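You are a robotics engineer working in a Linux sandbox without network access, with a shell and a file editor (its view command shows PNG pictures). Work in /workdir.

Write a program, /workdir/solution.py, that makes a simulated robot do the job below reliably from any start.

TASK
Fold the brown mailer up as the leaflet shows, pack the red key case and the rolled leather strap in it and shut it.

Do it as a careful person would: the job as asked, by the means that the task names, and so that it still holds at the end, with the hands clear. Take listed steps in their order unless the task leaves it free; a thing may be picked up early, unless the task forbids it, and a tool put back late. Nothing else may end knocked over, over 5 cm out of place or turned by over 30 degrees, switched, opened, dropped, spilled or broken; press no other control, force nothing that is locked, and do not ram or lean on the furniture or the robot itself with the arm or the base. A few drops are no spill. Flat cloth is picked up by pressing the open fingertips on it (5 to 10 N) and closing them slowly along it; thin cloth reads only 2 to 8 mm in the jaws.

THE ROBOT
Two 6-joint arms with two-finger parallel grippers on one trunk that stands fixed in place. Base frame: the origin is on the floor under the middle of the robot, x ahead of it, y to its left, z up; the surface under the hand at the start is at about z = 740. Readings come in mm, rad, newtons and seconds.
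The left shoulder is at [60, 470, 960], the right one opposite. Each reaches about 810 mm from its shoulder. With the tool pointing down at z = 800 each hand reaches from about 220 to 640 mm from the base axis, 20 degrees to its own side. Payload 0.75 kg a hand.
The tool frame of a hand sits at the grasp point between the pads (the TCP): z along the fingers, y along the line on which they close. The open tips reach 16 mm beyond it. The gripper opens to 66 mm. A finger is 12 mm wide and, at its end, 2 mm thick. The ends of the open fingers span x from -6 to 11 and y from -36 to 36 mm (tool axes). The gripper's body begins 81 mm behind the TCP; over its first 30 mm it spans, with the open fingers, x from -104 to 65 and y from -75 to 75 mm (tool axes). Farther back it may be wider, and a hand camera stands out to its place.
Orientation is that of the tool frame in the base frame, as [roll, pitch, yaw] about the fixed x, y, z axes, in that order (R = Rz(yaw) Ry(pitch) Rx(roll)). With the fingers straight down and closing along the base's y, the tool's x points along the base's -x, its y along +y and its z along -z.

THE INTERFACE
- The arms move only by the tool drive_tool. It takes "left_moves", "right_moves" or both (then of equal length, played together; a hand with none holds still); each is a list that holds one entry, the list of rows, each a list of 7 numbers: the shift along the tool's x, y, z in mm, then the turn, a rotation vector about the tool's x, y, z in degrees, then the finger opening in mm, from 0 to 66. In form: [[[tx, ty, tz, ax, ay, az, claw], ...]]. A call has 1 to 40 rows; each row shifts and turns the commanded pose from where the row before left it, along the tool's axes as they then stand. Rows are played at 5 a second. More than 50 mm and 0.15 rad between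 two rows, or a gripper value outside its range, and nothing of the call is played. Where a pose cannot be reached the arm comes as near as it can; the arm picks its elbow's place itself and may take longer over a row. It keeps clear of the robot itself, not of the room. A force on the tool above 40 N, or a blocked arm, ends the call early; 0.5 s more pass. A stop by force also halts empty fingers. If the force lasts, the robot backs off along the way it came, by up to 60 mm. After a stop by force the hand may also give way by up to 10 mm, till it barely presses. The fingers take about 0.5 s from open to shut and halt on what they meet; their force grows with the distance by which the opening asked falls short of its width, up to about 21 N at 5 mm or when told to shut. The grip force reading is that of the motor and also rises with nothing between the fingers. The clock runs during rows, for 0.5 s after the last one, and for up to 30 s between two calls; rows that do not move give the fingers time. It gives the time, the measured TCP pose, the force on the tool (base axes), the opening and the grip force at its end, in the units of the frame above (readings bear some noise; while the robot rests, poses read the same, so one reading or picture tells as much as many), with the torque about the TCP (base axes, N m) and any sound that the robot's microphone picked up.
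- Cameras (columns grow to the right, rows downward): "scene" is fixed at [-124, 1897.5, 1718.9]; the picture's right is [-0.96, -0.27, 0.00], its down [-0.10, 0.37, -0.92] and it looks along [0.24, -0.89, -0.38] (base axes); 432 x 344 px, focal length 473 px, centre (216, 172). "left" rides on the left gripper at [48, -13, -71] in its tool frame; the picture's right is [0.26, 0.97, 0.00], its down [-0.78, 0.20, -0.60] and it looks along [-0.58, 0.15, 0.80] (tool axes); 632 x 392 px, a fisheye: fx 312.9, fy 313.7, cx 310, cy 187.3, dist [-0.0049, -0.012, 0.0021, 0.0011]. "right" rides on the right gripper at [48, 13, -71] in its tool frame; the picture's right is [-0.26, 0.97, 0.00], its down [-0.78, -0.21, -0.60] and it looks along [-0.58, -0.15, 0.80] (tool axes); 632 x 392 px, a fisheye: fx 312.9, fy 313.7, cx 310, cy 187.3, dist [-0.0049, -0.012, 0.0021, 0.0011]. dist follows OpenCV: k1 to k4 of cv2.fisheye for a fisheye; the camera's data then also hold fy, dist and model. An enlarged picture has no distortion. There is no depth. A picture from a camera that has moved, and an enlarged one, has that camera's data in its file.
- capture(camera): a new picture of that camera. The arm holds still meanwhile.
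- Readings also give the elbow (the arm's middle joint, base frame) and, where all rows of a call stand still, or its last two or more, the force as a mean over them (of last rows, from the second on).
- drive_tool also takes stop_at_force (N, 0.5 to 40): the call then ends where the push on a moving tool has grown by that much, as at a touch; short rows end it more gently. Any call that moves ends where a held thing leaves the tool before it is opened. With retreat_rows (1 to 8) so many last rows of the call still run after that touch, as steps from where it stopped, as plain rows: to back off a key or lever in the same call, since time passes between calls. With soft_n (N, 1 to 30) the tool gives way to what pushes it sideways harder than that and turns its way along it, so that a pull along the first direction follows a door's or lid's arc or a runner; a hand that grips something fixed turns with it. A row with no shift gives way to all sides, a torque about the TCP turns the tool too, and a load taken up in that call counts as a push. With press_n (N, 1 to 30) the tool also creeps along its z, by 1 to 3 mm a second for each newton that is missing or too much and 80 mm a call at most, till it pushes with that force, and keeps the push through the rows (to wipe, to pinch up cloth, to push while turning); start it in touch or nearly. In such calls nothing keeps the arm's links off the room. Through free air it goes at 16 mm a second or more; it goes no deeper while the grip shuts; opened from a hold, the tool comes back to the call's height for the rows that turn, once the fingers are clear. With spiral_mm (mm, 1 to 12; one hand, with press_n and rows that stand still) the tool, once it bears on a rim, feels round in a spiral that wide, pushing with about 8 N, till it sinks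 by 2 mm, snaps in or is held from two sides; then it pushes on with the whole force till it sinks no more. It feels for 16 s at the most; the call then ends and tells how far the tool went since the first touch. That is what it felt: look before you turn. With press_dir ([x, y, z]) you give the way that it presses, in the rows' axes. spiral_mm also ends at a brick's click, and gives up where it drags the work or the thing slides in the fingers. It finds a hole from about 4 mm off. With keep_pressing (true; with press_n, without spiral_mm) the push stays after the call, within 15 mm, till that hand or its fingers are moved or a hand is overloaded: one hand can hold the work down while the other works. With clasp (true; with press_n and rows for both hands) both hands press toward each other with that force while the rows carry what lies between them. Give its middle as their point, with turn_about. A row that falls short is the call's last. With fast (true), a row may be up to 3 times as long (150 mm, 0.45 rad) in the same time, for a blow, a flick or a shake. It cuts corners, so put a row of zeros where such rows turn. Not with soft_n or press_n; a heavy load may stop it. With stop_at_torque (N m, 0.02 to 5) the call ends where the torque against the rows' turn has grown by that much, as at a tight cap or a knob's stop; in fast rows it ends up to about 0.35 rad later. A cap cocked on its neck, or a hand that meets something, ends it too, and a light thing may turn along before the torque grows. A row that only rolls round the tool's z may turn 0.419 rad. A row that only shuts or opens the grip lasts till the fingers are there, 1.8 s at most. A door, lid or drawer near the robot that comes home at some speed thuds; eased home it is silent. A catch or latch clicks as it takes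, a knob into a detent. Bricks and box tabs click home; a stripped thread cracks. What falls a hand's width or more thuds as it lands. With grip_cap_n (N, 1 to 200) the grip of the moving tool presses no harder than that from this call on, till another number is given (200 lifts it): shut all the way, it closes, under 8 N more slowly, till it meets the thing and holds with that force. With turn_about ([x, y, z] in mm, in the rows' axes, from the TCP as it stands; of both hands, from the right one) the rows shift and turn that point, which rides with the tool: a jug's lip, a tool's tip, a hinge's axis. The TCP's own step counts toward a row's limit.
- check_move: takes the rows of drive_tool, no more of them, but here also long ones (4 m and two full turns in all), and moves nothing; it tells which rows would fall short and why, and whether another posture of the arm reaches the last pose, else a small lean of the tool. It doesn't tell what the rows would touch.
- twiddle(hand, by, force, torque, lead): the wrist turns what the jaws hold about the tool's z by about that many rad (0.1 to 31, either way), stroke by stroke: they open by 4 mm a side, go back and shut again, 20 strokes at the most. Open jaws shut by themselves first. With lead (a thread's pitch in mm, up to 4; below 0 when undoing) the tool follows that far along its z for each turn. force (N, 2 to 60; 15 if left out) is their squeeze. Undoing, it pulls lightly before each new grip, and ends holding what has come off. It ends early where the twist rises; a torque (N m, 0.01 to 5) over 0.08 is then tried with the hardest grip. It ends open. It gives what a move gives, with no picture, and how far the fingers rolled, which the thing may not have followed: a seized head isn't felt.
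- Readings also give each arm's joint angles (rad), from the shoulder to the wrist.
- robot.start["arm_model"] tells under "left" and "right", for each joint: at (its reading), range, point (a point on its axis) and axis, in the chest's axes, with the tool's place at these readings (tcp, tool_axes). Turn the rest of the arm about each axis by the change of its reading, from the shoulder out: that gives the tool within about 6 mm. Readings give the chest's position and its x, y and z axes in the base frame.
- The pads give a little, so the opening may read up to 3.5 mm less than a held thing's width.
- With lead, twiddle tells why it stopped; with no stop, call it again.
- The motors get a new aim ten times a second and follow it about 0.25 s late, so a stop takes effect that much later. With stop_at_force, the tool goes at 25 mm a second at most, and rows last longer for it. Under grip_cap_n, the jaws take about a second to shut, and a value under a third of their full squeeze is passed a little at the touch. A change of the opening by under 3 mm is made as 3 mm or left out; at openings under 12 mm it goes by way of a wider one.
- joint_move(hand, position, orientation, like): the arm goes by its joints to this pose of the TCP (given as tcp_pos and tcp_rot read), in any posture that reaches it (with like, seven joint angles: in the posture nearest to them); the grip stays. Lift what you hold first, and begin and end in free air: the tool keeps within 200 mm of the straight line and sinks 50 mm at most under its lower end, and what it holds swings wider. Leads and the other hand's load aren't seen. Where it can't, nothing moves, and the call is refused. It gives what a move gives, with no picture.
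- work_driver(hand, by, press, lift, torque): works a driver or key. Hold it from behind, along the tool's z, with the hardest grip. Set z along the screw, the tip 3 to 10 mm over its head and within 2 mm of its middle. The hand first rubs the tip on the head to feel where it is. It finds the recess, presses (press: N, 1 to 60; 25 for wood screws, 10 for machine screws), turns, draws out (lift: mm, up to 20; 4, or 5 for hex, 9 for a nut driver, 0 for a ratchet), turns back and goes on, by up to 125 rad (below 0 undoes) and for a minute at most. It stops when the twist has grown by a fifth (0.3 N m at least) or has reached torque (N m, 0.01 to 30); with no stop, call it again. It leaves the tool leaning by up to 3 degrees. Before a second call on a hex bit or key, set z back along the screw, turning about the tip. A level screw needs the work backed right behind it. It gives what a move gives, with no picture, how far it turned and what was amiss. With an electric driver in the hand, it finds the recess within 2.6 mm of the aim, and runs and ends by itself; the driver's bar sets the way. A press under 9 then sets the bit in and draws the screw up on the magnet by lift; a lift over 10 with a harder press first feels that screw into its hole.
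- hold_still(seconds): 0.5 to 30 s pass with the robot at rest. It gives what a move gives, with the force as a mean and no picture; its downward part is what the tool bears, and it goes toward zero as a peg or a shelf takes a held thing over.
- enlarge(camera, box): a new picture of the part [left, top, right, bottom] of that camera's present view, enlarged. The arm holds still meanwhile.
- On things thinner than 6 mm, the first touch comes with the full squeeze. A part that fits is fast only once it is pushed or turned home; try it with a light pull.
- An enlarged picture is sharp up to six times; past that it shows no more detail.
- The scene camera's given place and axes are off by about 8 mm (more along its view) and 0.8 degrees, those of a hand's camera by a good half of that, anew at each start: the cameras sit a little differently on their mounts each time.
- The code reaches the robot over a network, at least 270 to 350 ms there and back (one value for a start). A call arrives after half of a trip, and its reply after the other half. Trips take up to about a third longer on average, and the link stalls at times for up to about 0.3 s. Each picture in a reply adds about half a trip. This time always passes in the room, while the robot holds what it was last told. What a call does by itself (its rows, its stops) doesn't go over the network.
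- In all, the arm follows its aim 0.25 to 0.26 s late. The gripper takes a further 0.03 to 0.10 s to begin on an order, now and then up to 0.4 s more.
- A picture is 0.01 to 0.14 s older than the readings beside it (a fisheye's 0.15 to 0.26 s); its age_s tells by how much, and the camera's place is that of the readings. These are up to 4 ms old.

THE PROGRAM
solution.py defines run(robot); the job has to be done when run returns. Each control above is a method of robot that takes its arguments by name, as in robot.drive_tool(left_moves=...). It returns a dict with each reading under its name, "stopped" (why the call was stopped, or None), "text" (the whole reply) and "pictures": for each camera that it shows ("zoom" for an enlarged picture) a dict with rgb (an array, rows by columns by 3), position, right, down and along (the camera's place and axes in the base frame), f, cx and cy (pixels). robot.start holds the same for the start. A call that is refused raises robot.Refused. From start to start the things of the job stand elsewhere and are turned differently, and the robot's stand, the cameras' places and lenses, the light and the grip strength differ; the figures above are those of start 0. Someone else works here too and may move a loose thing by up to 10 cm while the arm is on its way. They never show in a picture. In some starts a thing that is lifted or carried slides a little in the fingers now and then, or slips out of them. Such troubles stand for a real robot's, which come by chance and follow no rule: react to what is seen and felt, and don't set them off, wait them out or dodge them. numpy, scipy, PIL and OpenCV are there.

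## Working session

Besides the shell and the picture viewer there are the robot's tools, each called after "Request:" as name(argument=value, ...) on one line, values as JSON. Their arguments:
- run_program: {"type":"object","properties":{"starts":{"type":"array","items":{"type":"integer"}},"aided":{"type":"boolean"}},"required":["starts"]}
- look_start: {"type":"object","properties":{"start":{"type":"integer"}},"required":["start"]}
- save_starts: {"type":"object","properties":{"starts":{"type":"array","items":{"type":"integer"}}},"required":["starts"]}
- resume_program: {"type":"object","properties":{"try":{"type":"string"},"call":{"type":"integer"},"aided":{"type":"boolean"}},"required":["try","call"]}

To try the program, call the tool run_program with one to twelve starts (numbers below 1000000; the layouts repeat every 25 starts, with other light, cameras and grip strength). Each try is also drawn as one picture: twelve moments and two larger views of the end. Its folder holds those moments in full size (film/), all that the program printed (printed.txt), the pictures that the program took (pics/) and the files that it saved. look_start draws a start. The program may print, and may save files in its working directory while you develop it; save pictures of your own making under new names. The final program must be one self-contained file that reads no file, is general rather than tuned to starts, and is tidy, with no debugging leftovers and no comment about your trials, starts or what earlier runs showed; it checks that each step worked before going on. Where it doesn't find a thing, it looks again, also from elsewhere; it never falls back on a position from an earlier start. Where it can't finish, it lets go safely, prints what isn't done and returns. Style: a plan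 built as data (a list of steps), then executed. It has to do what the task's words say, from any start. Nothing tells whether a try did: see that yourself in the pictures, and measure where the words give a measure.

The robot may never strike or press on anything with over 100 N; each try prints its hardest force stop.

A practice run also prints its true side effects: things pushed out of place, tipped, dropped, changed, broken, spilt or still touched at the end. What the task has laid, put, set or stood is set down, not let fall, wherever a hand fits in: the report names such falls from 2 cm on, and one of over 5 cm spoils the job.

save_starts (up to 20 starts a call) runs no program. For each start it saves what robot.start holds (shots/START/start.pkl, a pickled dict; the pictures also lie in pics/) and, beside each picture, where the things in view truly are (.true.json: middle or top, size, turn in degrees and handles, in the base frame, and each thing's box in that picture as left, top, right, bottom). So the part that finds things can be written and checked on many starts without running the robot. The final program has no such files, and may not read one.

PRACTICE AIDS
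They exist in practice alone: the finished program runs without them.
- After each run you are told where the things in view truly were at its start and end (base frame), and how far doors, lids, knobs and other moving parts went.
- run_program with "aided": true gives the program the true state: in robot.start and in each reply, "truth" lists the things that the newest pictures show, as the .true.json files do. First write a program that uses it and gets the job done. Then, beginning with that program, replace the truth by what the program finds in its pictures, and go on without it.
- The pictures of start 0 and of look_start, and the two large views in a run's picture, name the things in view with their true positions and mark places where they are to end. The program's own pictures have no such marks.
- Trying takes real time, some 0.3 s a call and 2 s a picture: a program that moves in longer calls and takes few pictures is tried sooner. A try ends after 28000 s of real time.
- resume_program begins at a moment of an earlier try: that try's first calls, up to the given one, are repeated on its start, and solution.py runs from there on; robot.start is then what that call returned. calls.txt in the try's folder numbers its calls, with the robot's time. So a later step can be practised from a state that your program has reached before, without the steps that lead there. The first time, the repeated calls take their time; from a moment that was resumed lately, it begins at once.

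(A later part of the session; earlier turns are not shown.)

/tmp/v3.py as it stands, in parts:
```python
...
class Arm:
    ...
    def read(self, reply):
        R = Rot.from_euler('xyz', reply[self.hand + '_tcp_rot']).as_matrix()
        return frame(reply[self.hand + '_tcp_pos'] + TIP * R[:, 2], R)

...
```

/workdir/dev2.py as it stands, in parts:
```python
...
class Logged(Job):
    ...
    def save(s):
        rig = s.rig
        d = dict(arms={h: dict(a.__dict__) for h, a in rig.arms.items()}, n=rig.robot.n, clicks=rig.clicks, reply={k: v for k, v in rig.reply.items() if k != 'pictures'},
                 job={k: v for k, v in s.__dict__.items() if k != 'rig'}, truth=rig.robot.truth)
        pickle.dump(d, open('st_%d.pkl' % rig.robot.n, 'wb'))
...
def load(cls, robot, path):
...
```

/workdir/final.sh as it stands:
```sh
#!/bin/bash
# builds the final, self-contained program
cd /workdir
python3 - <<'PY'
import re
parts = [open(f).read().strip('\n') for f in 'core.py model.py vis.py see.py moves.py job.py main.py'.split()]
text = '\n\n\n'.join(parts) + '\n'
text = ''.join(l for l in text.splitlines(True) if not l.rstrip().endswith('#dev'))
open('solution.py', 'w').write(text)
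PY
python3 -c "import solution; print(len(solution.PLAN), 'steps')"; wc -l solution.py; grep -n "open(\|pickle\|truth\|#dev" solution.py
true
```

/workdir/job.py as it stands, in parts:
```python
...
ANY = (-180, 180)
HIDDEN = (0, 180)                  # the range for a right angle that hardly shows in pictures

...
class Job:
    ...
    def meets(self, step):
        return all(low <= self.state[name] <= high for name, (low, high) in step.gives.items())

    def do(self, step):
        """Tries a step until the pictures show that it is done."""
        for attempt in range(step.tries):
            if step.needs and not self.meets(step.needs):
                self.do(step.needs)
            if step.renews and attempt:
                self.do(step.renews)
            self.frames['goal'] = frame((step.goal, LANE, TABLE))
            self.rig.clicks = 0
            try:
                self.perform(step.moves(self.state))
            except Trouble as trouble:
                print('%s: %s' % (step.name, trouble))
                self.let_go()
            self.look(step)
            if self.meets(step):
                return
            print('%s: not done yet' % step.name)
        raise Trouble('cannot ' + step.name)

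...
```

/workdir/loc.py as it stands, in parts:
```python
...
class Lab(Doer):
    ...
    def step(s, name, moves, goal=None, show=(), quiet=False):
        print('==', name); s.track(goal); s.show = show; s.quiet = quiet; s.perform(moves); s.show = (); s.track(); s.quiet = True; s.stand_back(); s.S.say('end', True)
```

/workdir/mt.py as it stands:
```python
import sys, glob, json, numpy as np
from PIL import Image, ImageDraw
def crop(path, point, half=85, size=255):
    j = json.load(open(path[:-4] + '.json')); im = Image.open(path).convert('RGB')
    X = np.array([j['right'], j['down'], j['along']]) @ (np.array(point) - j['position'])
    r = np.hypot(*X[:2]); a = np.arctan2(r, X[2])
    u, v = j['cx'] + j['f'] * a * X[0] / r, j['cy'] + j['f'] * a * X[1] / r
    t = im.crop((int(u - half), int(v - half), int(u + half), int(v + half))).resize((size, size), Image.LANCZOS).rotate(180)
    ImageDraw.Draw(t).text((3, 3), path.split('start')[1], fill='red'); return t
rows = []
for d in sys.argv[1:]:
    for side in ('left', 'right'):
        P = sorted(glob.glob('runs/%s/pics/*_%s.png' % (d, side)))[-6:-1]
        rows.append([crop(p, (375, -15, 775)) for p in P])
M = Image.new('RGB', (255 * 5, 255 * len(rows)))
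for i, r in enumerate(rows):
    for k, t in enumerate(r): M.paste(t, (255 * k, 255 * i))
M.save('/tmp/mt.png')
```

```bash
cd /workdir && cat > /tmp/q.py <<'EOF'
import glob, pickle, sys, numpy as np
sys.argv = ['x']
src = open('/workdir/mt.py').read().split('rows = []')[0]; exec(src)
odd = []; S = []
for f in sorted(glob.glob('runs/07*/replay.pkl')):
    for r in pickle.load(open(f, 'rb')):
        if ' side ' not in r['step']: continue
        if not r['ok']: break
        h = 'left' if 'left' in r['step'] else 'right'
        a = [round(r['state'][h + ' ' + p]) for p in ('outer', 'top', 'inner')]
        if not 160 < a[1] + a[2] < 195: print(f[5:-11], r['step'], a); odd.append(r)
        else: S.append(a[1] + a[2])
print(len(S), np.percentile(S, [0, 5, 50, 95, 100]))
M = Image.new('RGB', (255 * 2 * len(odd), 255))
for i, r in enumerate(odd):
    for k, v in enumerate(r['views']): M.paste(crop(v['file'], (380, -15, 775)), (255 * (2 * i + k), 0))
M.save('/tmp/mt.png')
EOF
python3 /tmp/q.py
```

```text
075_start104 roll the left side over its ears [91, 49, 63]
077_start83002 press the left side home [89, 95, 16]
128 [163.   166.35 178.   182.   184.  ]
```

View /tmp/mt.png

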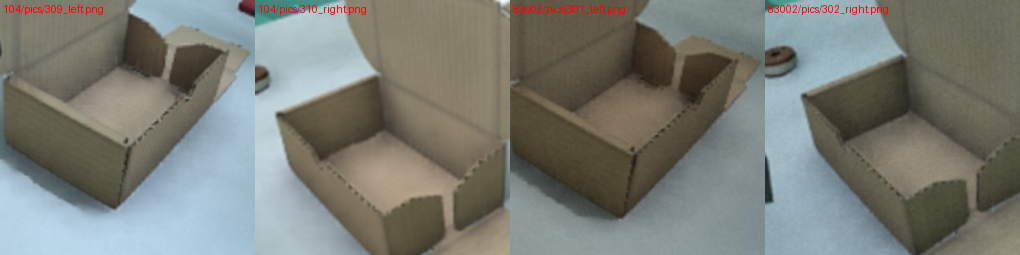

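```bash
cd /workdir && cat > /tmp/ed.py <<'EOF'
def sub(path, old, new):
    s = open(path).read()
    assert s.count(old) == 1, (path, old, s.count(old))
    open(path, 'w').write(s.replace(old, new))
sub('job.py', '''            if self.meets(step):
                return
''', '''            if self.meets(step):
                self.state.update({name: 90 for name, limits in step.gives.items() if limits == HIDDEN})
                return
''')
sub('job.py', '# the range for a right angle that hardly shows in pictures', '# for a crease that hardly shows; it is a right angle once its step has worked')
EOF
python3 /tmp/ed.py && ./final.sh && cp solution.py old/final_v3.py; awk 'length > 120 {print FILENAME": "FNR": "$0}' solution.py
```

```text
19 steps
1456 solution.py
```

Request:
run_program(starts=[194016,927023,1303,2406,35008,46009,57010,168012,279013,380015,491019,602021])

```text
start 194016: the program ran to its end; ended at 1053 s after 467 calls; force stops 0; side effects: none; picture: runs/078_start194016/film.png
truly, at the start (base frame, mm): brown mailer middle [367.0, -99.0, 741.0], turned -127.0 degrees; red key case middle [331.0, -417.0, 748.0], turned 5.0 degrees; brown mailer inside top [370.0, -101.0, 743.0], turned -127.0 degrees; rolled leather strap middle [370.0, 283.0, 751.0], turned -90.0 degrees; brown mailer left front ear middle [364.0, 38.0, 741.0], turned to -0.0 degrees (shut 90.0, open 0.0); brown mailer left outer wall middle [439.0, -3.0, 741.0], turned to -0.0 degrees (shut 90.0, open 0.0); brown mailer left wall top middle [460.0, 25.0, 741.0], turned to 0.0 degrees (shut 90.0, open 0.0); brown mailer front wall middle [299.0, -48.0, 741.0], turned to 0.0 degrees (shut 90.0, open 0.0); brown mailer left inner wall middle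 [480.0, 53.0, 741.0], turned to 0.0 degrees (shut 90.0, open 0.0); brown mailer right back ear middle [370.0, -236.0, 741.0], turned to 0.0 degrees (shut 90.0, open 0.0); brown mailer right outer wall middle [296.0, -195.0, 741.0], turned to -0.0 degrees (shut 90.0, open 0.0); brown mailer right wall top middle [275.0, -223.0, 741.0], turned to 0.0 degrees (shut 90.0, open 0.0); brown mailer right inner wall middle [254.0, -251.0, 741.0], turned to 0.0 degrees (shut 90.0, open 0.0); brown mailer right lid wing middle [444.0, -281.0, 741.0], turned to 0.0 degrees (shut 90.0, open 0.0); brown mailer back wall middle [436.0, -150.0, 741.0], turned to -0.0 degrees (shut 90.0, open 0.0); brown mailer left back ear middle [500.0, -62.0, 741.0], turned to 0.0 degrees (shut 90.0, open 0.0)
truly, at the end (base frame, mm): brown mailer right wall top middle [372.0, -103.0, 804.0], turned to 92.9 degrees (shut 90.0, open 0.0); brown mailer left wall top middle [368.0, 68.0, 804.0], turned to 92.1 degrees (shut 90.0, open 0.0); brown mailer right outer wall middle [372.0, -106.0, 773.0], turned to 89.6 degrees (shut 90.0, open 0.0); brown mailer left outer wall middle [368.0, 71.0, 773.0], turned to 89.6 degrees (shut 90.0, open 0.0); brown mailer right lid wing middle [373.0, -93.0, 779.0], turned to 92.4 degrees (shut 90.0, open 0.0); brown mailer right inner wall middle [372.0, -99.0, 773.0], turned to 86.5 degrees (shut 90.0, open 0.0); brown mailer left lid wing middle [370.0, 58.0, 779.0], turned to 92.7 degrees (shut 90.0, open 0.0); brown mailer left inner wall middle [368.0, 64.0, 773.0], turned to 87.3 degrees (shut 90.0, open 0.0); brown mailer front wall middle [316.0, -19.0, 773.0], turned to 89.2 degrees (shut 90.0, open 0.0); brown mailer lid middle [370.0, -17.0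, 802.0], turned to 91.4 degrees (shut 90.0, open 0.0)
truly, parts that move: brown mailer left front ear turns from 90 (shut) to 0 (open) degrees: -0 at the start, -37.1 to 172 on the way, 89.5 at the end; brown mailer left outer wall turns from 90 (shut) to 0 (open) degrees: -0 at the start, -0.3 to 90.5 on the way, 89.6 at the end; brown mailer left wall top turns from 90 (shut) to 0 (open) degrees: 0 at the start, 0 to 94.2 on the way, 92.1 at the end; brown mailer front wall turns from 90 (shut) to 0 (open) degrees: 0 at the start, 0 to 149.5 on the way, 89.2 at the end; brown mailer left inner wall turns from 90 (shut) to 0 (open) degrees: 0 at the start, 0 to 111.3 on the way, 87.3 at the end; brown mailer right back ear turns from 90 (shut) to 0 (open) degrees: 0 at the start, -36.9 to 172 on the way, 89.5 at the end; brown mailer right outer wall turns from 90 (shut) to 0 (open) degrees: -0 at the start, -0 to 90.5 on the way, 89.6 at the end; brown mailer right wall top turns from 90 (shut) to 0 (open) degrees: 0 at the start, 0 to 99.2 on the way, 92.9 at the end
lay the blank square: not done yet
The mailer is folded, packed and shut.

start 927023: the program ran to its end; ended at 1002 s after 439 calls; force stops 0; side effects: none; picture: runs/078_start927023/film.png
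truly, at the start (base frame, mm): brown mailer middle [344.0, -90.0, 741.0], turned -76.0 degrees; red key case middle [363.0, -431.0, 748.0], turned -175.0 degrees; brown mailer inside top [347.0, -89.0, 743.0], turned -76.0 degrees; rolled leather strap middle [370.0, 283.0, 751.0], turned -90.0 degrees; brown mailer right inner wall middle [389.0, -274.0, 741.0], turned to 0.0 degrees (shut 90.0, open 0.0); brown mailer left wall top middle [306.0, 60.0, 741.0], turned to 0.0 degrees (shut 90.0, open 0.0); brown mailer left outer wall middle [315.0, 26.0, 741.0], turned to -0.0 degrees (shut 90.0, open 0.0); brown mailer left inner wall middle [298.0, 94.0, 741.0], turned to 0.0 degrees (shut 90.0, open 0.0); brown mailer right wall top middle [381.0, -240.0, 741.0], turned to 0.0 degrees (shut 90.0, open 0.0); brown mailer left back ear middle [399.0, 36.0, 741.0], turned to 0.0 degrees (shut 90.0, open 0.0); brown mailer right outer wall middle [372.0, -207.0, 741.0], turned to -0.0 degrees (shut 90.0, open 0.0); brown mailer left front ear middle [236.0, -5.0, 741.0], turned to -0.0 degrees (shut 90.0, open 0.0); brown mailer right front ear middle [288.0, -216.0, 741.0], turned to -0.0 degrees (shut 90.0, open 0.0); brown mailer left lid wing middle [484.0, 48.0, 741.0], turned to 0.0 degrees (shut 90.0, open 0.0); brown mailer right back ear middle [451.0, -175.0, 741.0], turned to 0.0 degrees (shut 90.0, open 0.0); brown mailer back wall middle [427.0, -70.0, 741.0], turned to -0.0 degrees (shut 90.0, open 0.0)
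truly, at the end (base frame, mm): brown mailer left wall top middle [372.0, 73.0, 804.0], turned to 92.1 degrees (shut 90.0, open 0.0); brown mailer right wall top middle [374.0, -97.0, 804.0], turned to 93.3 degrees (shut 90.0, open 0.0); brown mailer left outer wall middle [372.0, 77.0, 773.0], turned to 89.6 degrees (shut 90.0, open 0.0); brown mailer right outer wall middle [374.0, -100.0, 773.0], turned to 89.6 degrees (shut 90.0, open 0.0); brown mailer left lid wing middle [373.0, 64.0, 779.0], turned to 92.9 degrees (shut 90.0, open 0.0); brown mailer left inner wall middle [372.0, 70.0, 773.0], turned to 87.3 degrees (shut 90.0, open 0.0); brown mailer right lid wing middle [375.0, -88.0, 779.0], turned to 93.0 degrees (shut 90.0, open 0.0); brown mailer right inner wall middle [374.0, -93.0, 773.0], turned to 86.1 degrees (shut 90.0, open 0.0); brown mailer front wall middle [319.0, -13.0, 773.0], turned to 89.2 degrees (shut 90.0, open 0.0); brown mailer lid middle [373.0, -12.0, 802.0], turned to 91.4 degrees (shut 90.0, open 0.0)
truly, parts that move: brown mailer right inner wall turns from 90 (shut) to 0 (open) degrees: 0 at the start, 0 to 109.9 on the way, 86.1 at the end; brown mailer left wall top turns from 90 (shut) to 0 (open) degrees: 0 at the start, 0 to 94.2 on the way, 92.1 at the end; brown mailer left outer wall turns from 90 (shut) to 0 (open) degrees: -0 at the start, -0 to 90.5 on the way, 89.6 at the end; brown mailer left inner wall turns from 90 (shut) to 0 (open) degrees: 0 at the start, 0 to 111.8 on the way, 87.3 at the end; brown mailer right wall top turns from 90 (shut) to 0 (open) degrees: 0 at the start, 0 to 99.2 on the way, 93.3 at the end; brown mailer left back ear turns from 90 (shut) to 0 (open) degrees: 0 at the start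, -36.7 to 172 on the way, 89.5 at the end; brown mailer right outer wall turns from 90 (shut) to 0 (open) degrees: -0 at the start, -0 to 90.5 on the way, 89.6 at the end; brown mailer left front ear turns from 90 (shut) to 0 (open) degrees: -0 at the start, -37.1 to 172 on the way, 89.5 at the end
The mailer is folded, packed and shut.

start 1303: the program ran to its end; ended at 1032 s after 447 calls; force stops 0; side effects: none; picture: runs/078_start1303/film.png
truly, at the start (base frame, mm): brown mailer middle [330.0, -109.0, 741.0], turned -59.0 degrees; red key case middle [357.0, -441.0, 748.0], turned 80.0 degrees; brown mailer inside top [334.0, -107.0, 743.0], turned -59.0 degrees; rolled leather strap middle [370.0, 283.0, 751.0], turned -90.0 degrees; brown mailer right inner wall middle [426.0, -271.0, 741.0], turned to 0.0 degrees (shut 90.0, open 0.0); brown mailer right wall top middle [409.0, -242.0, 741.0], turned to 0.0 degrees (shut 90.0, open 0.0); brown mailer right front ear middle [313.0, -245.0, 741.0], turned to -0.0 degrees (shut 90.0, open 0.0); brown mailer right outer wall middle [391.0, -212.0, 741.0], turned to -0.0 degrees (shut 90.0, open 0.0); brown mailer left wall top middle [251.0, 25.0, 741.0], turned to 0.0 degrees (shut 90.0, open 0.0); brown mailer left outer wall middle [269.0, -5.0, 741.0], turned to -0.0 degrees (shut 90.0, open 0.0); brown mailer left inner wall middle [234.0, 54.0, 741.0], turned to 0.0 degrees (shut 90.0, open 0.0); brown mailer left back ear middle [347.0, 28.0, 741.0], turned to 0.0 degrees (shut 90.0, open 0.0); brown mailer left front ear middle [202.0, -58.0, 741.0], turned to -0.0 degrees (shut 90.0, open 0.0); brown mailer left lid wing middle [425.0, 64.0, 741.0], turned to 0.0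 degrees (shut 90.0, open 0.0); brown mailer right back ear middle [458.0, -159.0, 741.0], turned to 0.0 degrees (shut 90.0, open 0.0); brown mailer back wall middle [404.0, -65.0, 741.0], turned to -0.0 degrees (shut 90.0, open 0.0)
truly, at the end (base frame, mm): brown mailer right wall top middle [376.0, -100.0, 804.0], turned to 93.2 degrees (shut 90.0, open 0.0); brown mailer left wall top middle [382.0, 70.0, 804.0], turned to 92.1 degrees (shut 90.0, open 0.0); brown mailer right outer wall middle [376.0, -104.0, 773.0], turned to 89.6 degrees (shut 90.0, open 0.0); brown mailer left outer wall middle [382.0, 73.0, 773.0], turned to 89.6 degrees (shut 90.0, open 0.0); brown mailer right lid wing middle [377.0, -91.0, 779.0], turned to 94.1 degrees (shut 90.0, open 0.0); brown mailer right inner wall middle [376.0, -97.0, 773.0], turned to 86.1 degrees (shut 90.0, open 0.0); brown mailer left lid wing middle [383.0, 60.0, 779.0], turned to 94.1 degrees (shut 90.0, open 0.0); brown mailer left inner wall middle [382.0, 66.0, 773.0], turned to 87.3 degrees (shut 90.0, open 0.0); brown mailer front wall middle [325.0, -13.0, 773.0], turned to 89.3 degrees (shut 90.0, open 0.0); brown mailer lid middle [379.0, -15.0, 802.0], turned to 91.2 degrees (shut 90.0, open 0.0)
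truly, parts that move: brown mailer right inner wall turns from 90 (shut) to 0 (open) degrees: 0 at the start, 0 to 111.3 on the way, 86.1 at the end; brown mailer right wall top turns from 90 (shut) to 0 (open) degrees: 0 at the start, 0 to 98.9 on the way, 93.2 at the end; brown mailer right front ear turns from 90 (shut) to 0 (open) degrees: -0 at the start, -36.8 to 172 on the way, 89.5 at the end; brown mailer right outer wall turns from 90 (shut) to 0 (open) degrees: -0 at the start, -0 to 90.5 on the way, 89.6 at the end; brown mailer left wall top turns from 90 (shut) to 0 (open) degrees: 0 at the start, 0 to 94.2 on the way, 92.1 at the end; brown mailer left outer wall turns from 90 (shut) to 0 (open) degrees: -0 at the start, -0 to 90.5 on the way, 89.6 at the end; brown mailer left inner wall turns from 90 (shut) to 0 (open) degrees: 0 at the start, 0 to 116.5 on the way, 87.3 at the end; brown mailer left back ear turns from 90 (shut) to 0 (open) degrees: 0 at the start, -37.6 to 172 on the way, 89.5 at the end
The mailer is folded, packed and shut.

start 2406: the program ran to its end; ended at 1021 s after 448 calls; force stops 0; side effects: none; picture: runs/078_start2406/film.png
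truly, at the start (base frame, mm): brown mailer middle [361.0, -91.0, 741.0], turned -105.0 degrees; red key case middle [373.0, -435.0, 748.0], turned 72.0 degrees; brown mailer inside top [365.0, -92.0, 743.0], turned -105.0 degrees; rolled leather strap middle [370.0, 283.0, 751.0], turned -90.0 degrees; brown mailer right wall top middle [320.0, -240.0, 741.0], turned to 0.0 degrees (shut 90.0, open 0.0); brown mailer right outer wall middle [330.0, -207.0, 741.0], turned to -0.0 degrees (shut 90.0, open 0.0); brown mailer right inner wall middle [312.0, -274.0, 741.0], turned to 0.0 degrees (shut 90.0, open 0.0); brown mailer right back ear middle [414.0, -218.0, 741.0], turned to 0.0 degrees (shut 90.0, open 0.0); brown mailer left front ear middle [308.0, 36.0, 741.0], turned to -0.0 degrees (shut 90.0, open 0.0); brown mailer right front ear middle [251.0, -174.0, 741.0], turned to -0.0 degrees (shut 90.0, open 0.0); brown mailer right lid wing middle [498.0, -232.0, 741.0], turned to 0.0 degrees (shut 90.0, open 0.0); brown mailer back wall middle [443.0, -113.0, 741.0], turned to -0.0 degrees (shut 90.0, open 0.0); brown mailer left outer wall middle [392.0, 25.0, 741.0], turned to -0.0 degrees (shut 90.0, open 0.0); brown mailer left wall top middle [401.0, 59.0, 741.0], turned to 0.0 degrees (shut 90.0, open 0.0); brown mailer front wall middle [279.0, -69.0, 741.0], turned to 0.0 degrees (shut 90.0, open 0.0); brown mailer left inner wall middle [410.0, 92.0, 741.0], turned to 0.0 degrees (shut 90.0, open 0.0)
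truly, at the end (base frame, mm): brown mailer left wall top middle [372.0, 70.0, 804.0], turned to 92.2 degrees (shut 90.0, open 0.0); brown mailer right wall top middle [381.0, -100.0, 804.0], turned to 93.2 degrees (shut 90.0, open 0.0); brown mailer left outer wall middle [372.0, 74.0, 773.0], turned to 89.6 degrees (shut 90.0, open 0.0); brown mailer right outer wall middle [381.0, -103.0, 773.0], turned to 89.6 degrees (shut 90.0, open 0.0); brown mailer left lid wing middle [373.0, 61.0, 779.0], turned to 92.7 degrees (shut 90.0, open 0.0); brown mailer left inner wall middle [372.0, 67.0, 773.0], turned to 87.1 degrees (shut 90.0, open 0.0); brown mailer right lid wing middle [382.0, -90.0, 779.0], turned to 93.5 degrees (shut 90.0, open 0.0); brown mailer right inner wall middle [381.0, -96.0, 773.0], turned to 86.1 degrees (shut 90.0, open 0.0); brown mailer front wall middle [322.0, -18.0, 773.0], turned to 89.3 degrees (shut 90.0, open 0.0); brown mailer lid middle [377.0, -15.0, 802.0], turned to 91.3 degrees (shut 90.0, open 0.0)
truly, parts that move: brown mailer right wall top turns from 90 (shut) to 0 (open) degrees: 0 at the start, 0 to 99.2 on the way, 93.2 at the end; brown mailer right outer wall turns from 90 (shut) to 0 (open) degrees: -0 at the start, -0 to 90.5 on the way, 89.6 at the end; brown mailer right inner wall turns from 90 (shut) to 0 (open) degrees: 0 at the start, 0 to 110.3 on the way, 86.1 at the end; brown mailer right back ear turns from 90 (shut) to 0 (open) degrees: 0 at the start, -36.8 to 172 on the way, 89.5 at the end; brown mailer left front ear turns from 90 (shut) to 0 (open) degrees: -0 at the start, -36.6 to 172 on the way, 89.5 at the end; brown mailer right front ear turns from 90 (shut) to 0 (open) degrees: -0 at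 the start, -37.4 to 172 on the way, 89.5 at the end; brown mailer right lid wing turns from 90 (shut) to 0 (open) degrees: 0 at the start, -0.2 to 172 on the way, 93.5 at the end; brown mailer back wall turns from 90 (shut) to 0 (open) degrees: -0 at the start, -0 to 149.9 on the way, 91.1 at the end
The mailer is folded, packed and shut.

start 35008: the program ran to its end; ended at 1053 s after 460 calls; force stops 0; side effects: none; picture: runs/078_start35008/film.png
truly, at the start (base frame, mm): brown mailer middle [350.0, -108.0, 741.0], turned -115.0 degrees; red key case middle [378.0, -420.0, 748.0], turned -112.0 degrees; brown mailer inside top [354.0, -110.0, 743.0], turned -115.0 degrees; rolled leather strap middle [370.0, 283.0, 751.0], turned -90.0 degrees; brown mailer left front ear middle [319.0, 26.0, 741.0], turned to -0.0 degrees (shut 90.0, open 0.0); brown mailer left wall top middle [415.0, 32.0, 741.0], turned to 0.0 degrees (shut 90.0, open 0.0); brown mailer left inner wall middle [429.0, 63.0, 741.0], turned to 0.0 degrees (shut 90.0, open 0.0); brown mailer left outer wall middle [400.0, 0.0, 741.0], turned to -0.0 degrees (shut 90.0, open 0.0); brown mailer right back ear middle [381.0, -242.0, 741.0], turned to 0.0 degrees (shut 90.0, open 0.0); brown mailer right wall top middle [285.0, -249.0, 741.0], turned to 0.0 degrees (shut 90.0, open 0.0); brown mailer front wall middle [273.0, -73.0, 741.0], turned to 0.0 degrees (shut 90.0, open 0.0); brown mailer right inner wall middle [271.0, -280.0, 741.0], turned to 0.0 degrees (shut 90.0, open 0.0); brown mailer right outer wall middle [300.0, -217.0, 741.0], turned to -0.0 degrees (shut 90.0, open 0.0); brown mailer right lid wing middle [462.0, -271.0, 741.0], turned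 to 0.0 degrees (shut 90.0, open 0.0); brown mailer left back ear middle [472.0, -45.0, 741.0], turned to 0.0 degrees (shut 90.0, open 0.0); brown mailer back wall middle [428.0, -144.0, 741.0], turned to -0.0 degrees (shut 90.0, open 0.0)
truly, at the end (base frame, mm): brown mailer right wall top middle [380.0, -99.0, 804.0], turned to 93.4 degrees (shut 90.0, open 0.0); brown mailer left wall top middle [383.0, 71.0, 804.0], turned to 92.6 degrees (shut 90.0, open 0.0); brown mailer right outer wall middle [380.0, -102.0, 773.0], turned to 89.6 degrees (shut 90.0, open 0.0); brown mailer right lid wing middle [381.0, -90.0, 779.0], turned to 92.7 degrees (shut 90.0, open 0.0); brown mailer right inner wall middle [380.0, -95.0, 773.0], turned to 86.0 degrees (shut 90.0, open 0.0); brown mailer left outer wall middle [383.0, 75.0, 773.0], turned to 89.6 degrees (shut 90.0, open 0.0); brown mailer left lid wing middle [384.0, 62.0, 779.0], turned to 92.4 degrees (shut 90.0, open 0.0); brown mailer left inner wall middle [383.0, 68.0, 773.0], turned to 86.7 degrees (shut 90.0, open 0.0); brown mailer lid middle [382.0, -14.0, 802.0], turned to 91.3 degrees (shut 90.0, open 0.0); brown mailer front wall middle [327.0, -13.0, 773.0], turned to 89.2 degrees (shut 90.0, open 0.0)
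truly, parts that move: brown mailer left front ear turns from 90 (shut) to 0 (open) degrees: -0 at the start, -36.9 to 172 on the way, 89.5 at the end; brown mailer left wall top turns from 90 (shut) to 0 (open) degrees: 0 at the start, 0 to 94.2 on the way, 92.6 at the end; brown mailer left inner wall turns from 90 (shut) to 0 (open) degrees: 0 at the start, 0 to 112.1 on the way, 86.7 at the end; brown mailer left outer wall turns from 90 (shut) to 0 (open) degrees: -0 at the start, -0 to 90.5 on the way, 89.6 at the end; brown mailer right back ear turns from 90 (shut) to 0 (open) degrees: 0 at the start, -37.9 to 172 on the way, 89.5 at the end; brown mailer right wall top turns from 90 (shut) to 0 (open) degrees: 0 at the start, 0 to 99.2 on the way, 93.4 at the end; brown mailer front wall turns from 90 (shut) to 0 (open) degrees: 0 at the start, -0.1 to 149.8 on the way, 89.2 at the end; brown mailer right inner wall turns from 90 (shut) to 0 (open) degrees: 0 at the start, 0 to 109.5 on the way, 86 at the end
The mailer is folded, packed and shut.

start 46009: the program ran to its end; ended at 1009 s after 439 calls; force stops 0; side effects: none; picture: runs/078_start46009/film.png
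truly, at the start (base frame, mm): brown mailer middle [342.0, -123.0, 741.0], turned -81.0 degrees; red key case middle [401.0, -436.0, 748.0], turned 165.0 degrees; brown mailer inside top [346.0, -122.0, 743.0], turned -81.0 degrees; rolled leather strap middle [370.0, 283.0, 751.0], turned -90.0 degrees; brown mailer left inner wall middle [311.0, 64.0, 741.0], turned to 0.0 degrees (shut 90.0, open 0.0); brown mailer left wall top middle [317.0, 30.0, 741.0], turned to 0.0 degrees (shut 90.0, open 0.0); brown mailer right inner wall middle [372.0, -309.0, 741.0], turned to 0.0 degrees (shut 90.0, open 0.0); brown mailer left outer wall middle [322.0, -4.0, 741.0], turned to -0.0 degrees (shut 90.0, open 0.0); brown mailer right wall top middle [367.0, -275.0, 741.0], turned to 0.0 degrees (shut 90.0, open 0.0); brown mailer left back ear middle [407.0, -2.0, 741.0], turned to 0.0 degrees (shut 90.0, open 0.0); brown mailer right outer wall middle [361.0, -241.0, 741.0], turned to -0.0 degrees (shut 90.0, open 0.0); brown mailer left front ear middle [241.0, -29.0, 741.0], turned to -0.0 degrees (shut 90.0, open 0.0); brown mailer right back ear middle [442.0, -216.0, 741.0], turned to 0.0 degrees (shut 90.0, open 0.0); brown mailer left lid wing middle [493.0, 4.0, 741.0], turned to 0.0 degrees (shut 90.0, open 0.0); brown mailer right front ear middle [276.0, -243.0, 741.0], turned to -0.0 degrees (shut 90.0, open 0.0); brown mailer back wall middle [426.0, -109.0, 741.0], turned to -0.0 degrees (shut 90.0, open 0.0)
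truly, at the end (base frame, mm): brown mailer right wall top middle [384.0, -99.0, 804.0], turned to 93.3 degrees (shut 90.0, open 0.0); brown mailer left wall top middle [382.0, 71.0, 804.0], turned to 92.1 degrees (shut 90.0, open 0.0); brown mailer right outer wall middle [384.0, -102.0, 773.0], turned to 89.6 degrees (shut 90.0, open 0.0); brown mailer left outer wall middle [382.0, 75.0, 773.0], turned to 89.6 degrees (shut 90.0, open 0.0); brown mailer right lid wing middle [385.0, -89.0, 779.0], turned to 94.2 degrees (shut 90.0, open 0.0); brown mailer right inner wall middle [384.0, -95.0, 773.0], turned to 86.0 degrees (shut 90.0, open 0.0); brown mailer left lid wing middle [383.0, 62.0, 779.0], turned to 94.0 degrees (shut 90.0, open 0.0); brown mailer left inner wall middle [382.0, 68.0, 773.0], turned to 87.2 degrees (shut 90.0, open 0.0); brown mailer front wall middle [328.0, -14.0, 773.0], turned to 89.2 degrees (shut 90.0, open 0.0); brown mailer lid middle [383.0, -14.0, 802.0], turned to 91.3 degrees (shut 90.0, open 0.0)
truly, parts that move: brown mailer left inner wall turns from 90 (shut) to 0 (open) degrees: 0 at the start, 0 to 111.6 on the way, 87.2 at the end; brown mailer left wall top turns from 90 (shut) to 0 (open) degrees: 0 at the start, 0 to 94.2 on the way, 92.1 at the end; brown mailer right inner wall turns from 90 (shut) to 0 (open) degrees: 0 at the start, 0 to 108.3 on the way, 86 at the end; brown mailer left outer wall turns from 90 (shut) to 0 (open) degrees: -0 at the start, -0 to 90.5 on the way, 89.6 at the end; brown mailer right wall top turns from 90 (shut) to 0 (open) degrees: 0 at the start, 0 to 99.2 on the way, 93.3 at the end; brown mailer left back ear turns from 90 (shut) to 0 (open) degrees: 0 at the start, -36.6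 to 172 on the way, 89.5 at the end; brown mailer right outer wall turns from 90 (shut) to 0 (open) degrees: -0 at the start, -0.1 to 90.5 on the way, 89.6 at the end; brown mailer left front ear turns from 90 (shut) to 0 (open) degrees: -0 at the start, -37 to 172 on the way, 89.5 at the end
The mailer is folded, packed and shut.

start 57010: the program ran to its end; ended at 1023 s after 445 calls; force stops 0; side effects: none; picture: runs/078_start57010/film.png
truly, at the start (base frame, mm): brown mailer middle [361.0, -119.0, 741.0], turned -89.0 degrees; red key case middle [360.0, -434.0, 748.0], turned -155.0 degrees; brown mailer inside top [365.0, -119.0, 743.0], turned -89.0 degrees; rolled leather strap middle [370.0, 283.0, 751.0], turned -90.0 degrees; brown mailer left wall top middle [360.0, 35.0, 741.0], turned to 0.0 degrees (shut 90.0, open 0.0); brown mailer left inner wall middle [359.0, 70.0, 741.0], turned to 0.0 degrees (shut 90.0, open 0.0); brown mailer left outer wall middle [360.0, 1.0, 741.0], turned to -0.0 degrees (shut 90.0, open 0.0); brown mailer right outer wall middle [363.0, -239.0, 741.0], turned to -0.0 degrees (shut 90.0, open 0.0); brown mailer right wall top middle [363.0, -274.0, 741.0], turned to 0.0 degrees (shut 90.0, open 0.0); brown mailer right inner wall middle [363.0, -308.0, 741.0], turned to 0.0 degrees (shut 90.0, open 0.0); brown mailer right back ear middle [447.0, -227.0, 741.0], turned to 0.0 degrees (shut 90.0, open 0.0); brown mailer left front ear middle [276.0, -12.0, 741.0], turned to -0.0 degrees (shut 90.0, open 0.0); brown mailer left back ear middle [444.0, -10.0, 741.0], turned to 0.0 degrees (shut 90.0, open 0.0); brown mailer right front ear middle [278.0, -229.0, 741.0], turned to -0.0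 degrees (shut 90.0, open 0.0); brown mailer back wall middle [447.0, -119.0, 741.0], turned to -0.0 degrees (shut 90.0, open 0.0); brown mailer right lid wing middle [532.0, -218.0, 741.0], turned to 0.0 degrees (shut 90.0, open 0.0)
truly, at the end (base frame, mm): brown mailer right wall top middle [376.0, -105.0, 804.0], turned to 93.1 degrees (shut 90.0, open 0.0); brown mailer left wall top middle [382.0, 65.0, 804.0], turned to 92.4 degrees (shut 90.0, open 0.0); brown mailer right outer wall middle [375.0, -108.0, 773.0], turned to 89.6 degrees (shut 90.0, open 0.0); brown mailer right lid wing middle [377.0, -96.0, 779.0], turned to 93.0 degrees (shut 90.0, open 0.0); brown mailer right inner wall middle [376.0, -101.0, 773.0], turned to 86.3 degrees (shut 90.0, open 0.0); brown mailer left outer wall middle [382.0, 69.0, 773.0], turned to 89.6 degrees (shut 90.0, open 0.0); brown mailer left lid wing middle [382.0, 56.0, 779.0], turned to 92.9 degrees (shut 90.0, open 0.0); brown mailer left inner wall middle [381.0, 61.0, 773.0], turned to 86.9 degrees (shut 90.0, open 0.0); brown mailer lid middle [379.0, -20.0, 802.0], turned to 91.4 degrees (shut 90.0, open 0.0); brown mailer front wall middle [324.0, -18.0, 773.0], turned to 89.2 degrees (shut 90.0, open 0.0)
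truly, parts that move: brown mailer left wall top turns from 90 (shut) to 0 (open) degrees: 0 at the start, 0 to 94.2 on the way, 92.4 at the end; brown mailer left inner wall turns from 90 (shut) to 0 (open) degrees: 0 at the start, 0 to 112.2 on the way, 86.9 at the end; brown mailer left outer wall turns from 90 (shut) to 0 (open) degrees: -0 at the start, -0 to 90.5 on the way, 89.6 at the end; brown mailer right outer wall turns from 90 (shut) to 0 (open) degrees: -0 at the start, -0.1 to 90.5 on the way, 89.6 at the end; brown mailer right wall top turns from 90 (shut) to 0 (open) degrees: 0 at the start, 0 to 99.3 on the way, 93.1 at the end; brown mailer right inner wall turns from 90 (shut) to 0 (open) degrees: 0 at the start, 0 to 111.4 on the way, 86.3 at the end; brown mailer right back ear turns from 90 (shut) to 0 (open) degrees: 0 at the start, -37.2 to 172 on the way, 89.5 at the end; brown mailer left front ear turns from 90 (shut) to 0 (open) degrees: -0 at the start, -36.9 to 172 on the way, 89.5 at the end
The mailer is folded, packed and shut.

start 168012: the program ran to its end; ended at 1043 s after 456 calls; force stops 0; side effects: none; picture: runs/078_start168012/film.png
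truly, at the start (base frame, mm): brown mailer middle [353.0, -110.0, 741.0], turned -100.0 degrees; red key case middle [354.0, -414.0, 748.0], turned 54.0 degrees; brown mailer inside top [357.0, -111.0, 743.0], turned -100.0 degrees; rolled leather strap middle [370.0, 283.0, 751.0], turned -90.0 degrees; brown mailer right back ear middle [417.0, -232.0, 741.0], turned to 0.0 degrees (shut 90.0, open 0.0); brown mailer right inner wall middle [320.0, -297.0, 741.0], turned to 0.0 degrees (shut 90.0, open 0.0); brown mailer left inner wall middle [385.0, 76.0, 741.0], turned to 0.0 degrees (shut 90.0, open 0.0); brown mailer left wall top middle [379.0, 42.0, 741.0], turned to 0.0 degrees (shut 90.0, open 0.0); brown mailer right wall top middle [326.0, -263.0, 741.0], turned to 0.0 degrees (shut 90.0, open 0.0); brown mailer left outer wall middle [373.0, 8.0, 741.0], turned to -0.0 degrees (shut 90.0, open 0.0); brown mailer right lid wing middle [503.0, -238.0, 741.0], turned to 0.0 degrees (shut 90.0, open 0.0); brown mailer left front ear middle [289.0, 11.0, 741.0], turned to -0.0 degrees (shut 90.0, open 0.0); brown mailer right outer wall middle [332.0, -228.0, 741.0], turned to -0.0 degrees (shut 90.0, open 0.0); brown mailer left back ear middle [454.0, -17.0, 741.0], turned to 0.0 degrees (shut 90.0, open 0.0); brown mailer back wall middle [437.0, -125.0, 741.0], turned to -0.0 degrees (shut 90.0, open 0.0); brown mailer right front ear middle [251.0, -203.0, 741.0], turned to -0.0 degrees (shut 90.0, open 0.0)
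truly, at the end (base frame, mm): brown mailer right wall top middle [378.0, -94.0, 804.0], turned to 93.2 degrees (shut 90.0, open 0.0); brown mailer left wall top middle [380.0, 76.0, 805.0], turned to 89.4 degrees (shut 90.0, open 0.0); brown mailer right outer wall middle [378.0, -97.0, 773.0], turned to 89.6 degrees (shut 90.0, open 0.0); brown mailer left outer wall middle [380.0, 80.0, 773.0], turned to 89.6 degrees (shut 90.0, open 0.0); brown mailer right lid wing middle [379.0, -84.0, 779.0], turned to 93.6 degrees (shut 90.0, open 0.0); brown mailer right inner wall middle [378.0, -90.0, 773.0], turned to 86.1 degrees (shut 90.0, open 0.0); brown mailer left lid wing middle [381.0, 67.0, 779.0], turned to 93.3 degrees (shut 90.0, open 0.0); brown mailer left inner wall middle [380.0, 72.0, 774.0], turned to 90.0 degrees (shut 90.0, open 0.0); brown mailer lid middle [379.0, -9.0, 802.0], turned to 91.5 degrees (shut 90.0, open 0.0); brown mailer front wall middle [324.0, -8.0, 773.0], turned to 89.3 degrees (shut 90.0, open 0.0)
truly, parts that move: brown mailer right back ear turns from 90 (shut) to 0 (open) degrees: 0 at the start, -37.7 to 172 on the way, 89.5 at the end; brown mailer right inner wall turns from 90 (shut) to 0 (open) degrees: 0 at the start, 0 to 108.3 on the way, 86.1 at the end; brown mailer left inner wall turns from 90 (shut) to 0 (open) degrees: 0 at the start, 0 to 112.7 on the way, 90 at the end; brown mailer left wall top turns from 90 (shut) to 0 (open) degrees: 0 at the start, 0 to 90.1 on the way, 89.4 at the end; brown mailer right wall top turns from 90 (shut) to 0 (open) degrees: 0 at the start, 0 to 99.3 on the way, 93.2 at the end; brown mailer left outer wall turns from 90 (shut) to 0 (open) degrees: -0 at the start, -0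 to 90.5 on the way, 89.6 at the end; brown mailer right lid wing turns from 90 (shut) to 0 (open) degrees: 0 at the start, -0.9 to 172 on the way, 93.6 at the end; brown mailer left front ear turns from 90 (shut) to 0 (open) degrees: -0 at the start, -36.7 to 172 on the way, 89.5 at the end
pack the leather strap: cannot see the leather strap on the table
pack the leather strap: not done yet
The mailer is folded, packed and shut.

start 279013: the program ran to its end; ended at 1002 s after 437 calls; force stops 0; side effects: none; picture: runs/078_start279013/film.png
truly, at the start (base frame, mm): brown mailer middle [320.0, -93.0, 741.0], turned -85.0 degrees; red key case middle [383.0, -435.0, 748.0], turned 19.0 degrees; brown mailer inside top [324.0, -93.0, 743.0], turned -85.0 degrees; rolled leather strap middle [370.0, 283.0, 751.0], turned -90.0 degrees; brown mailer left back ear middle [393.0, 23.0, 741.0], turned to 0.0 degrees (shut 90.0, open 0.0); brown mailer left outer wall middle [308.0, 26.0, 741.0], turned to -0.0 degrees (shut 90.0, open 0.0); brown mailer left wall top middle [305.0, 61.0, 741.0], turned to 0.0 degrees (shut 90.0, open 0.0); brown mailer left inner wall middle [302.0, 95.0, 741.0], turned to 0.0 degrees (shut 90.0, open 0.0); brown mailer right outer wall middle [331.0, -213.0, 741.0], turned to -0.0 degrees (shut 90.0, open 0.0); brown mailer right wall top middle [334.0, -247.0, 741.0], turned to 0.0 degrees (shut 90.0, open 0.0); brown mailer right back ear middle [414.0, -193.0, 741.0], turned to 0.0 degrees (shut 90.0, open 0.0); brown mailer right inner wall middle [337.0, -281.0, 741.0], turned to 0.0 degrees (shut 90.0, open 0.0); brown mailer left lid wing middle [479.0, 23.0, 741.0], turned to 0.0 degrees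 (shut 90.0, open 0.0); brown mailer left front ear middle [226.0, 7.0, 741.0], turned to -0.0 degrees (shut 90.0, open 0.0); brown mailer back wall middle [405.0, -85.0, 741.0], turned to -0.0 degrees (shut 90.0, open 0.0); brown mailer right front ear middle [246.0, -209.0, 741.0], turned to -0.0 degrees (shut 90.0, open 0.0)
truly, at the end (base frame, mm): brown mailer left wall top middle [380.0, 72.0, 804.0], turned to 92.5 degrees (shut 90.0, open 0.0); brown mailer right wall top middle [383.0, -99.0, 804.0], turned to 93.2 degrees (shut 90.0, open 0.0); brown mailer left outer wall middle [379.0, 75.0, 773.0], turned to 89.6 degrees (shut 90.0, open 0.0); brown mailer right outer wall middle [383.0, -102.0, 773.0], turned to 89.6 degrees (shut 90.0, open 0.0); brown mailer left lid wing middle [381.0, 62.0, 779.0], turned to 93.7 degrees (shut 90.0, open 0.0); brown mailer left inner wall middle [380.0, 68.0, 773.0], turned to 86.9 degrees (shut 90.0, open 0.0); brown mailer right lid wing middle [384.0, -89.0, 779.0], turned to 92.8 degrees (shut 90.0, open 0.0); brown mailer right inner wall middle [383.0, -95.0, 773.0], turned to 86.1 degrees (shut 90.0, open 0.0); brown mailer lid middle [381.0, -13.0, 802.0], turned to 91.3 degrees (shut 90.0, open 0.0); brown mailer front wall middle [327.0, -14.0, 773.0], turned to 89.2 degrees (shut 90.0, open 0.0)
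truly, parts that move: brown mailer left back ear turns from 90 (shut) to 0 (open) degrees: 0 at the start, -37.7 to 172 on the way, 89.5 at the end; brown mailer left outer wall turns from 90 (shut) to 0 (open) degrees: -0 at the start, -0.2 to 90.5 on the way, 89.6 at the end; brown mailer left wall top turns from 90 (shut) to 0 (open) degrees: 0 at the start, 0 to 94.3 on the way, 92.5 at the end; brown mailer left inner wall turns from 90 (shut) to 0 (open) degrees: 0 at the start, 0 to 112.1 on the way, 86.9 at the end; brown mailer right outer wall turns from 90 (shut) to 0 (open) degrees: -0 at the start, -0 to 90.5 on the way, 89.6 at the end; brown mailer right wall top turns from 90 (shut) to 0 (open) degrees: 0 at the start, 0 to 99.2 on the way, 93.2 at the end; brown mailer right back ear turns from 90 (shut) to 0 (open) degrees: 0 at the start, -37.3 to 172 on the way, 89.5 at the end; brown mailer right inner wall turns from 90 (shut) to 0 (open) degrees: 0 at the start, 0 to 108 on the way, 86.1 at the end
The mailer is folded, packed and shut.

start 380015: the program ran to its end; ended at 1053 s after 453 calls; force stops 0; side effects: none; picture: runs/078_start380015/film.png
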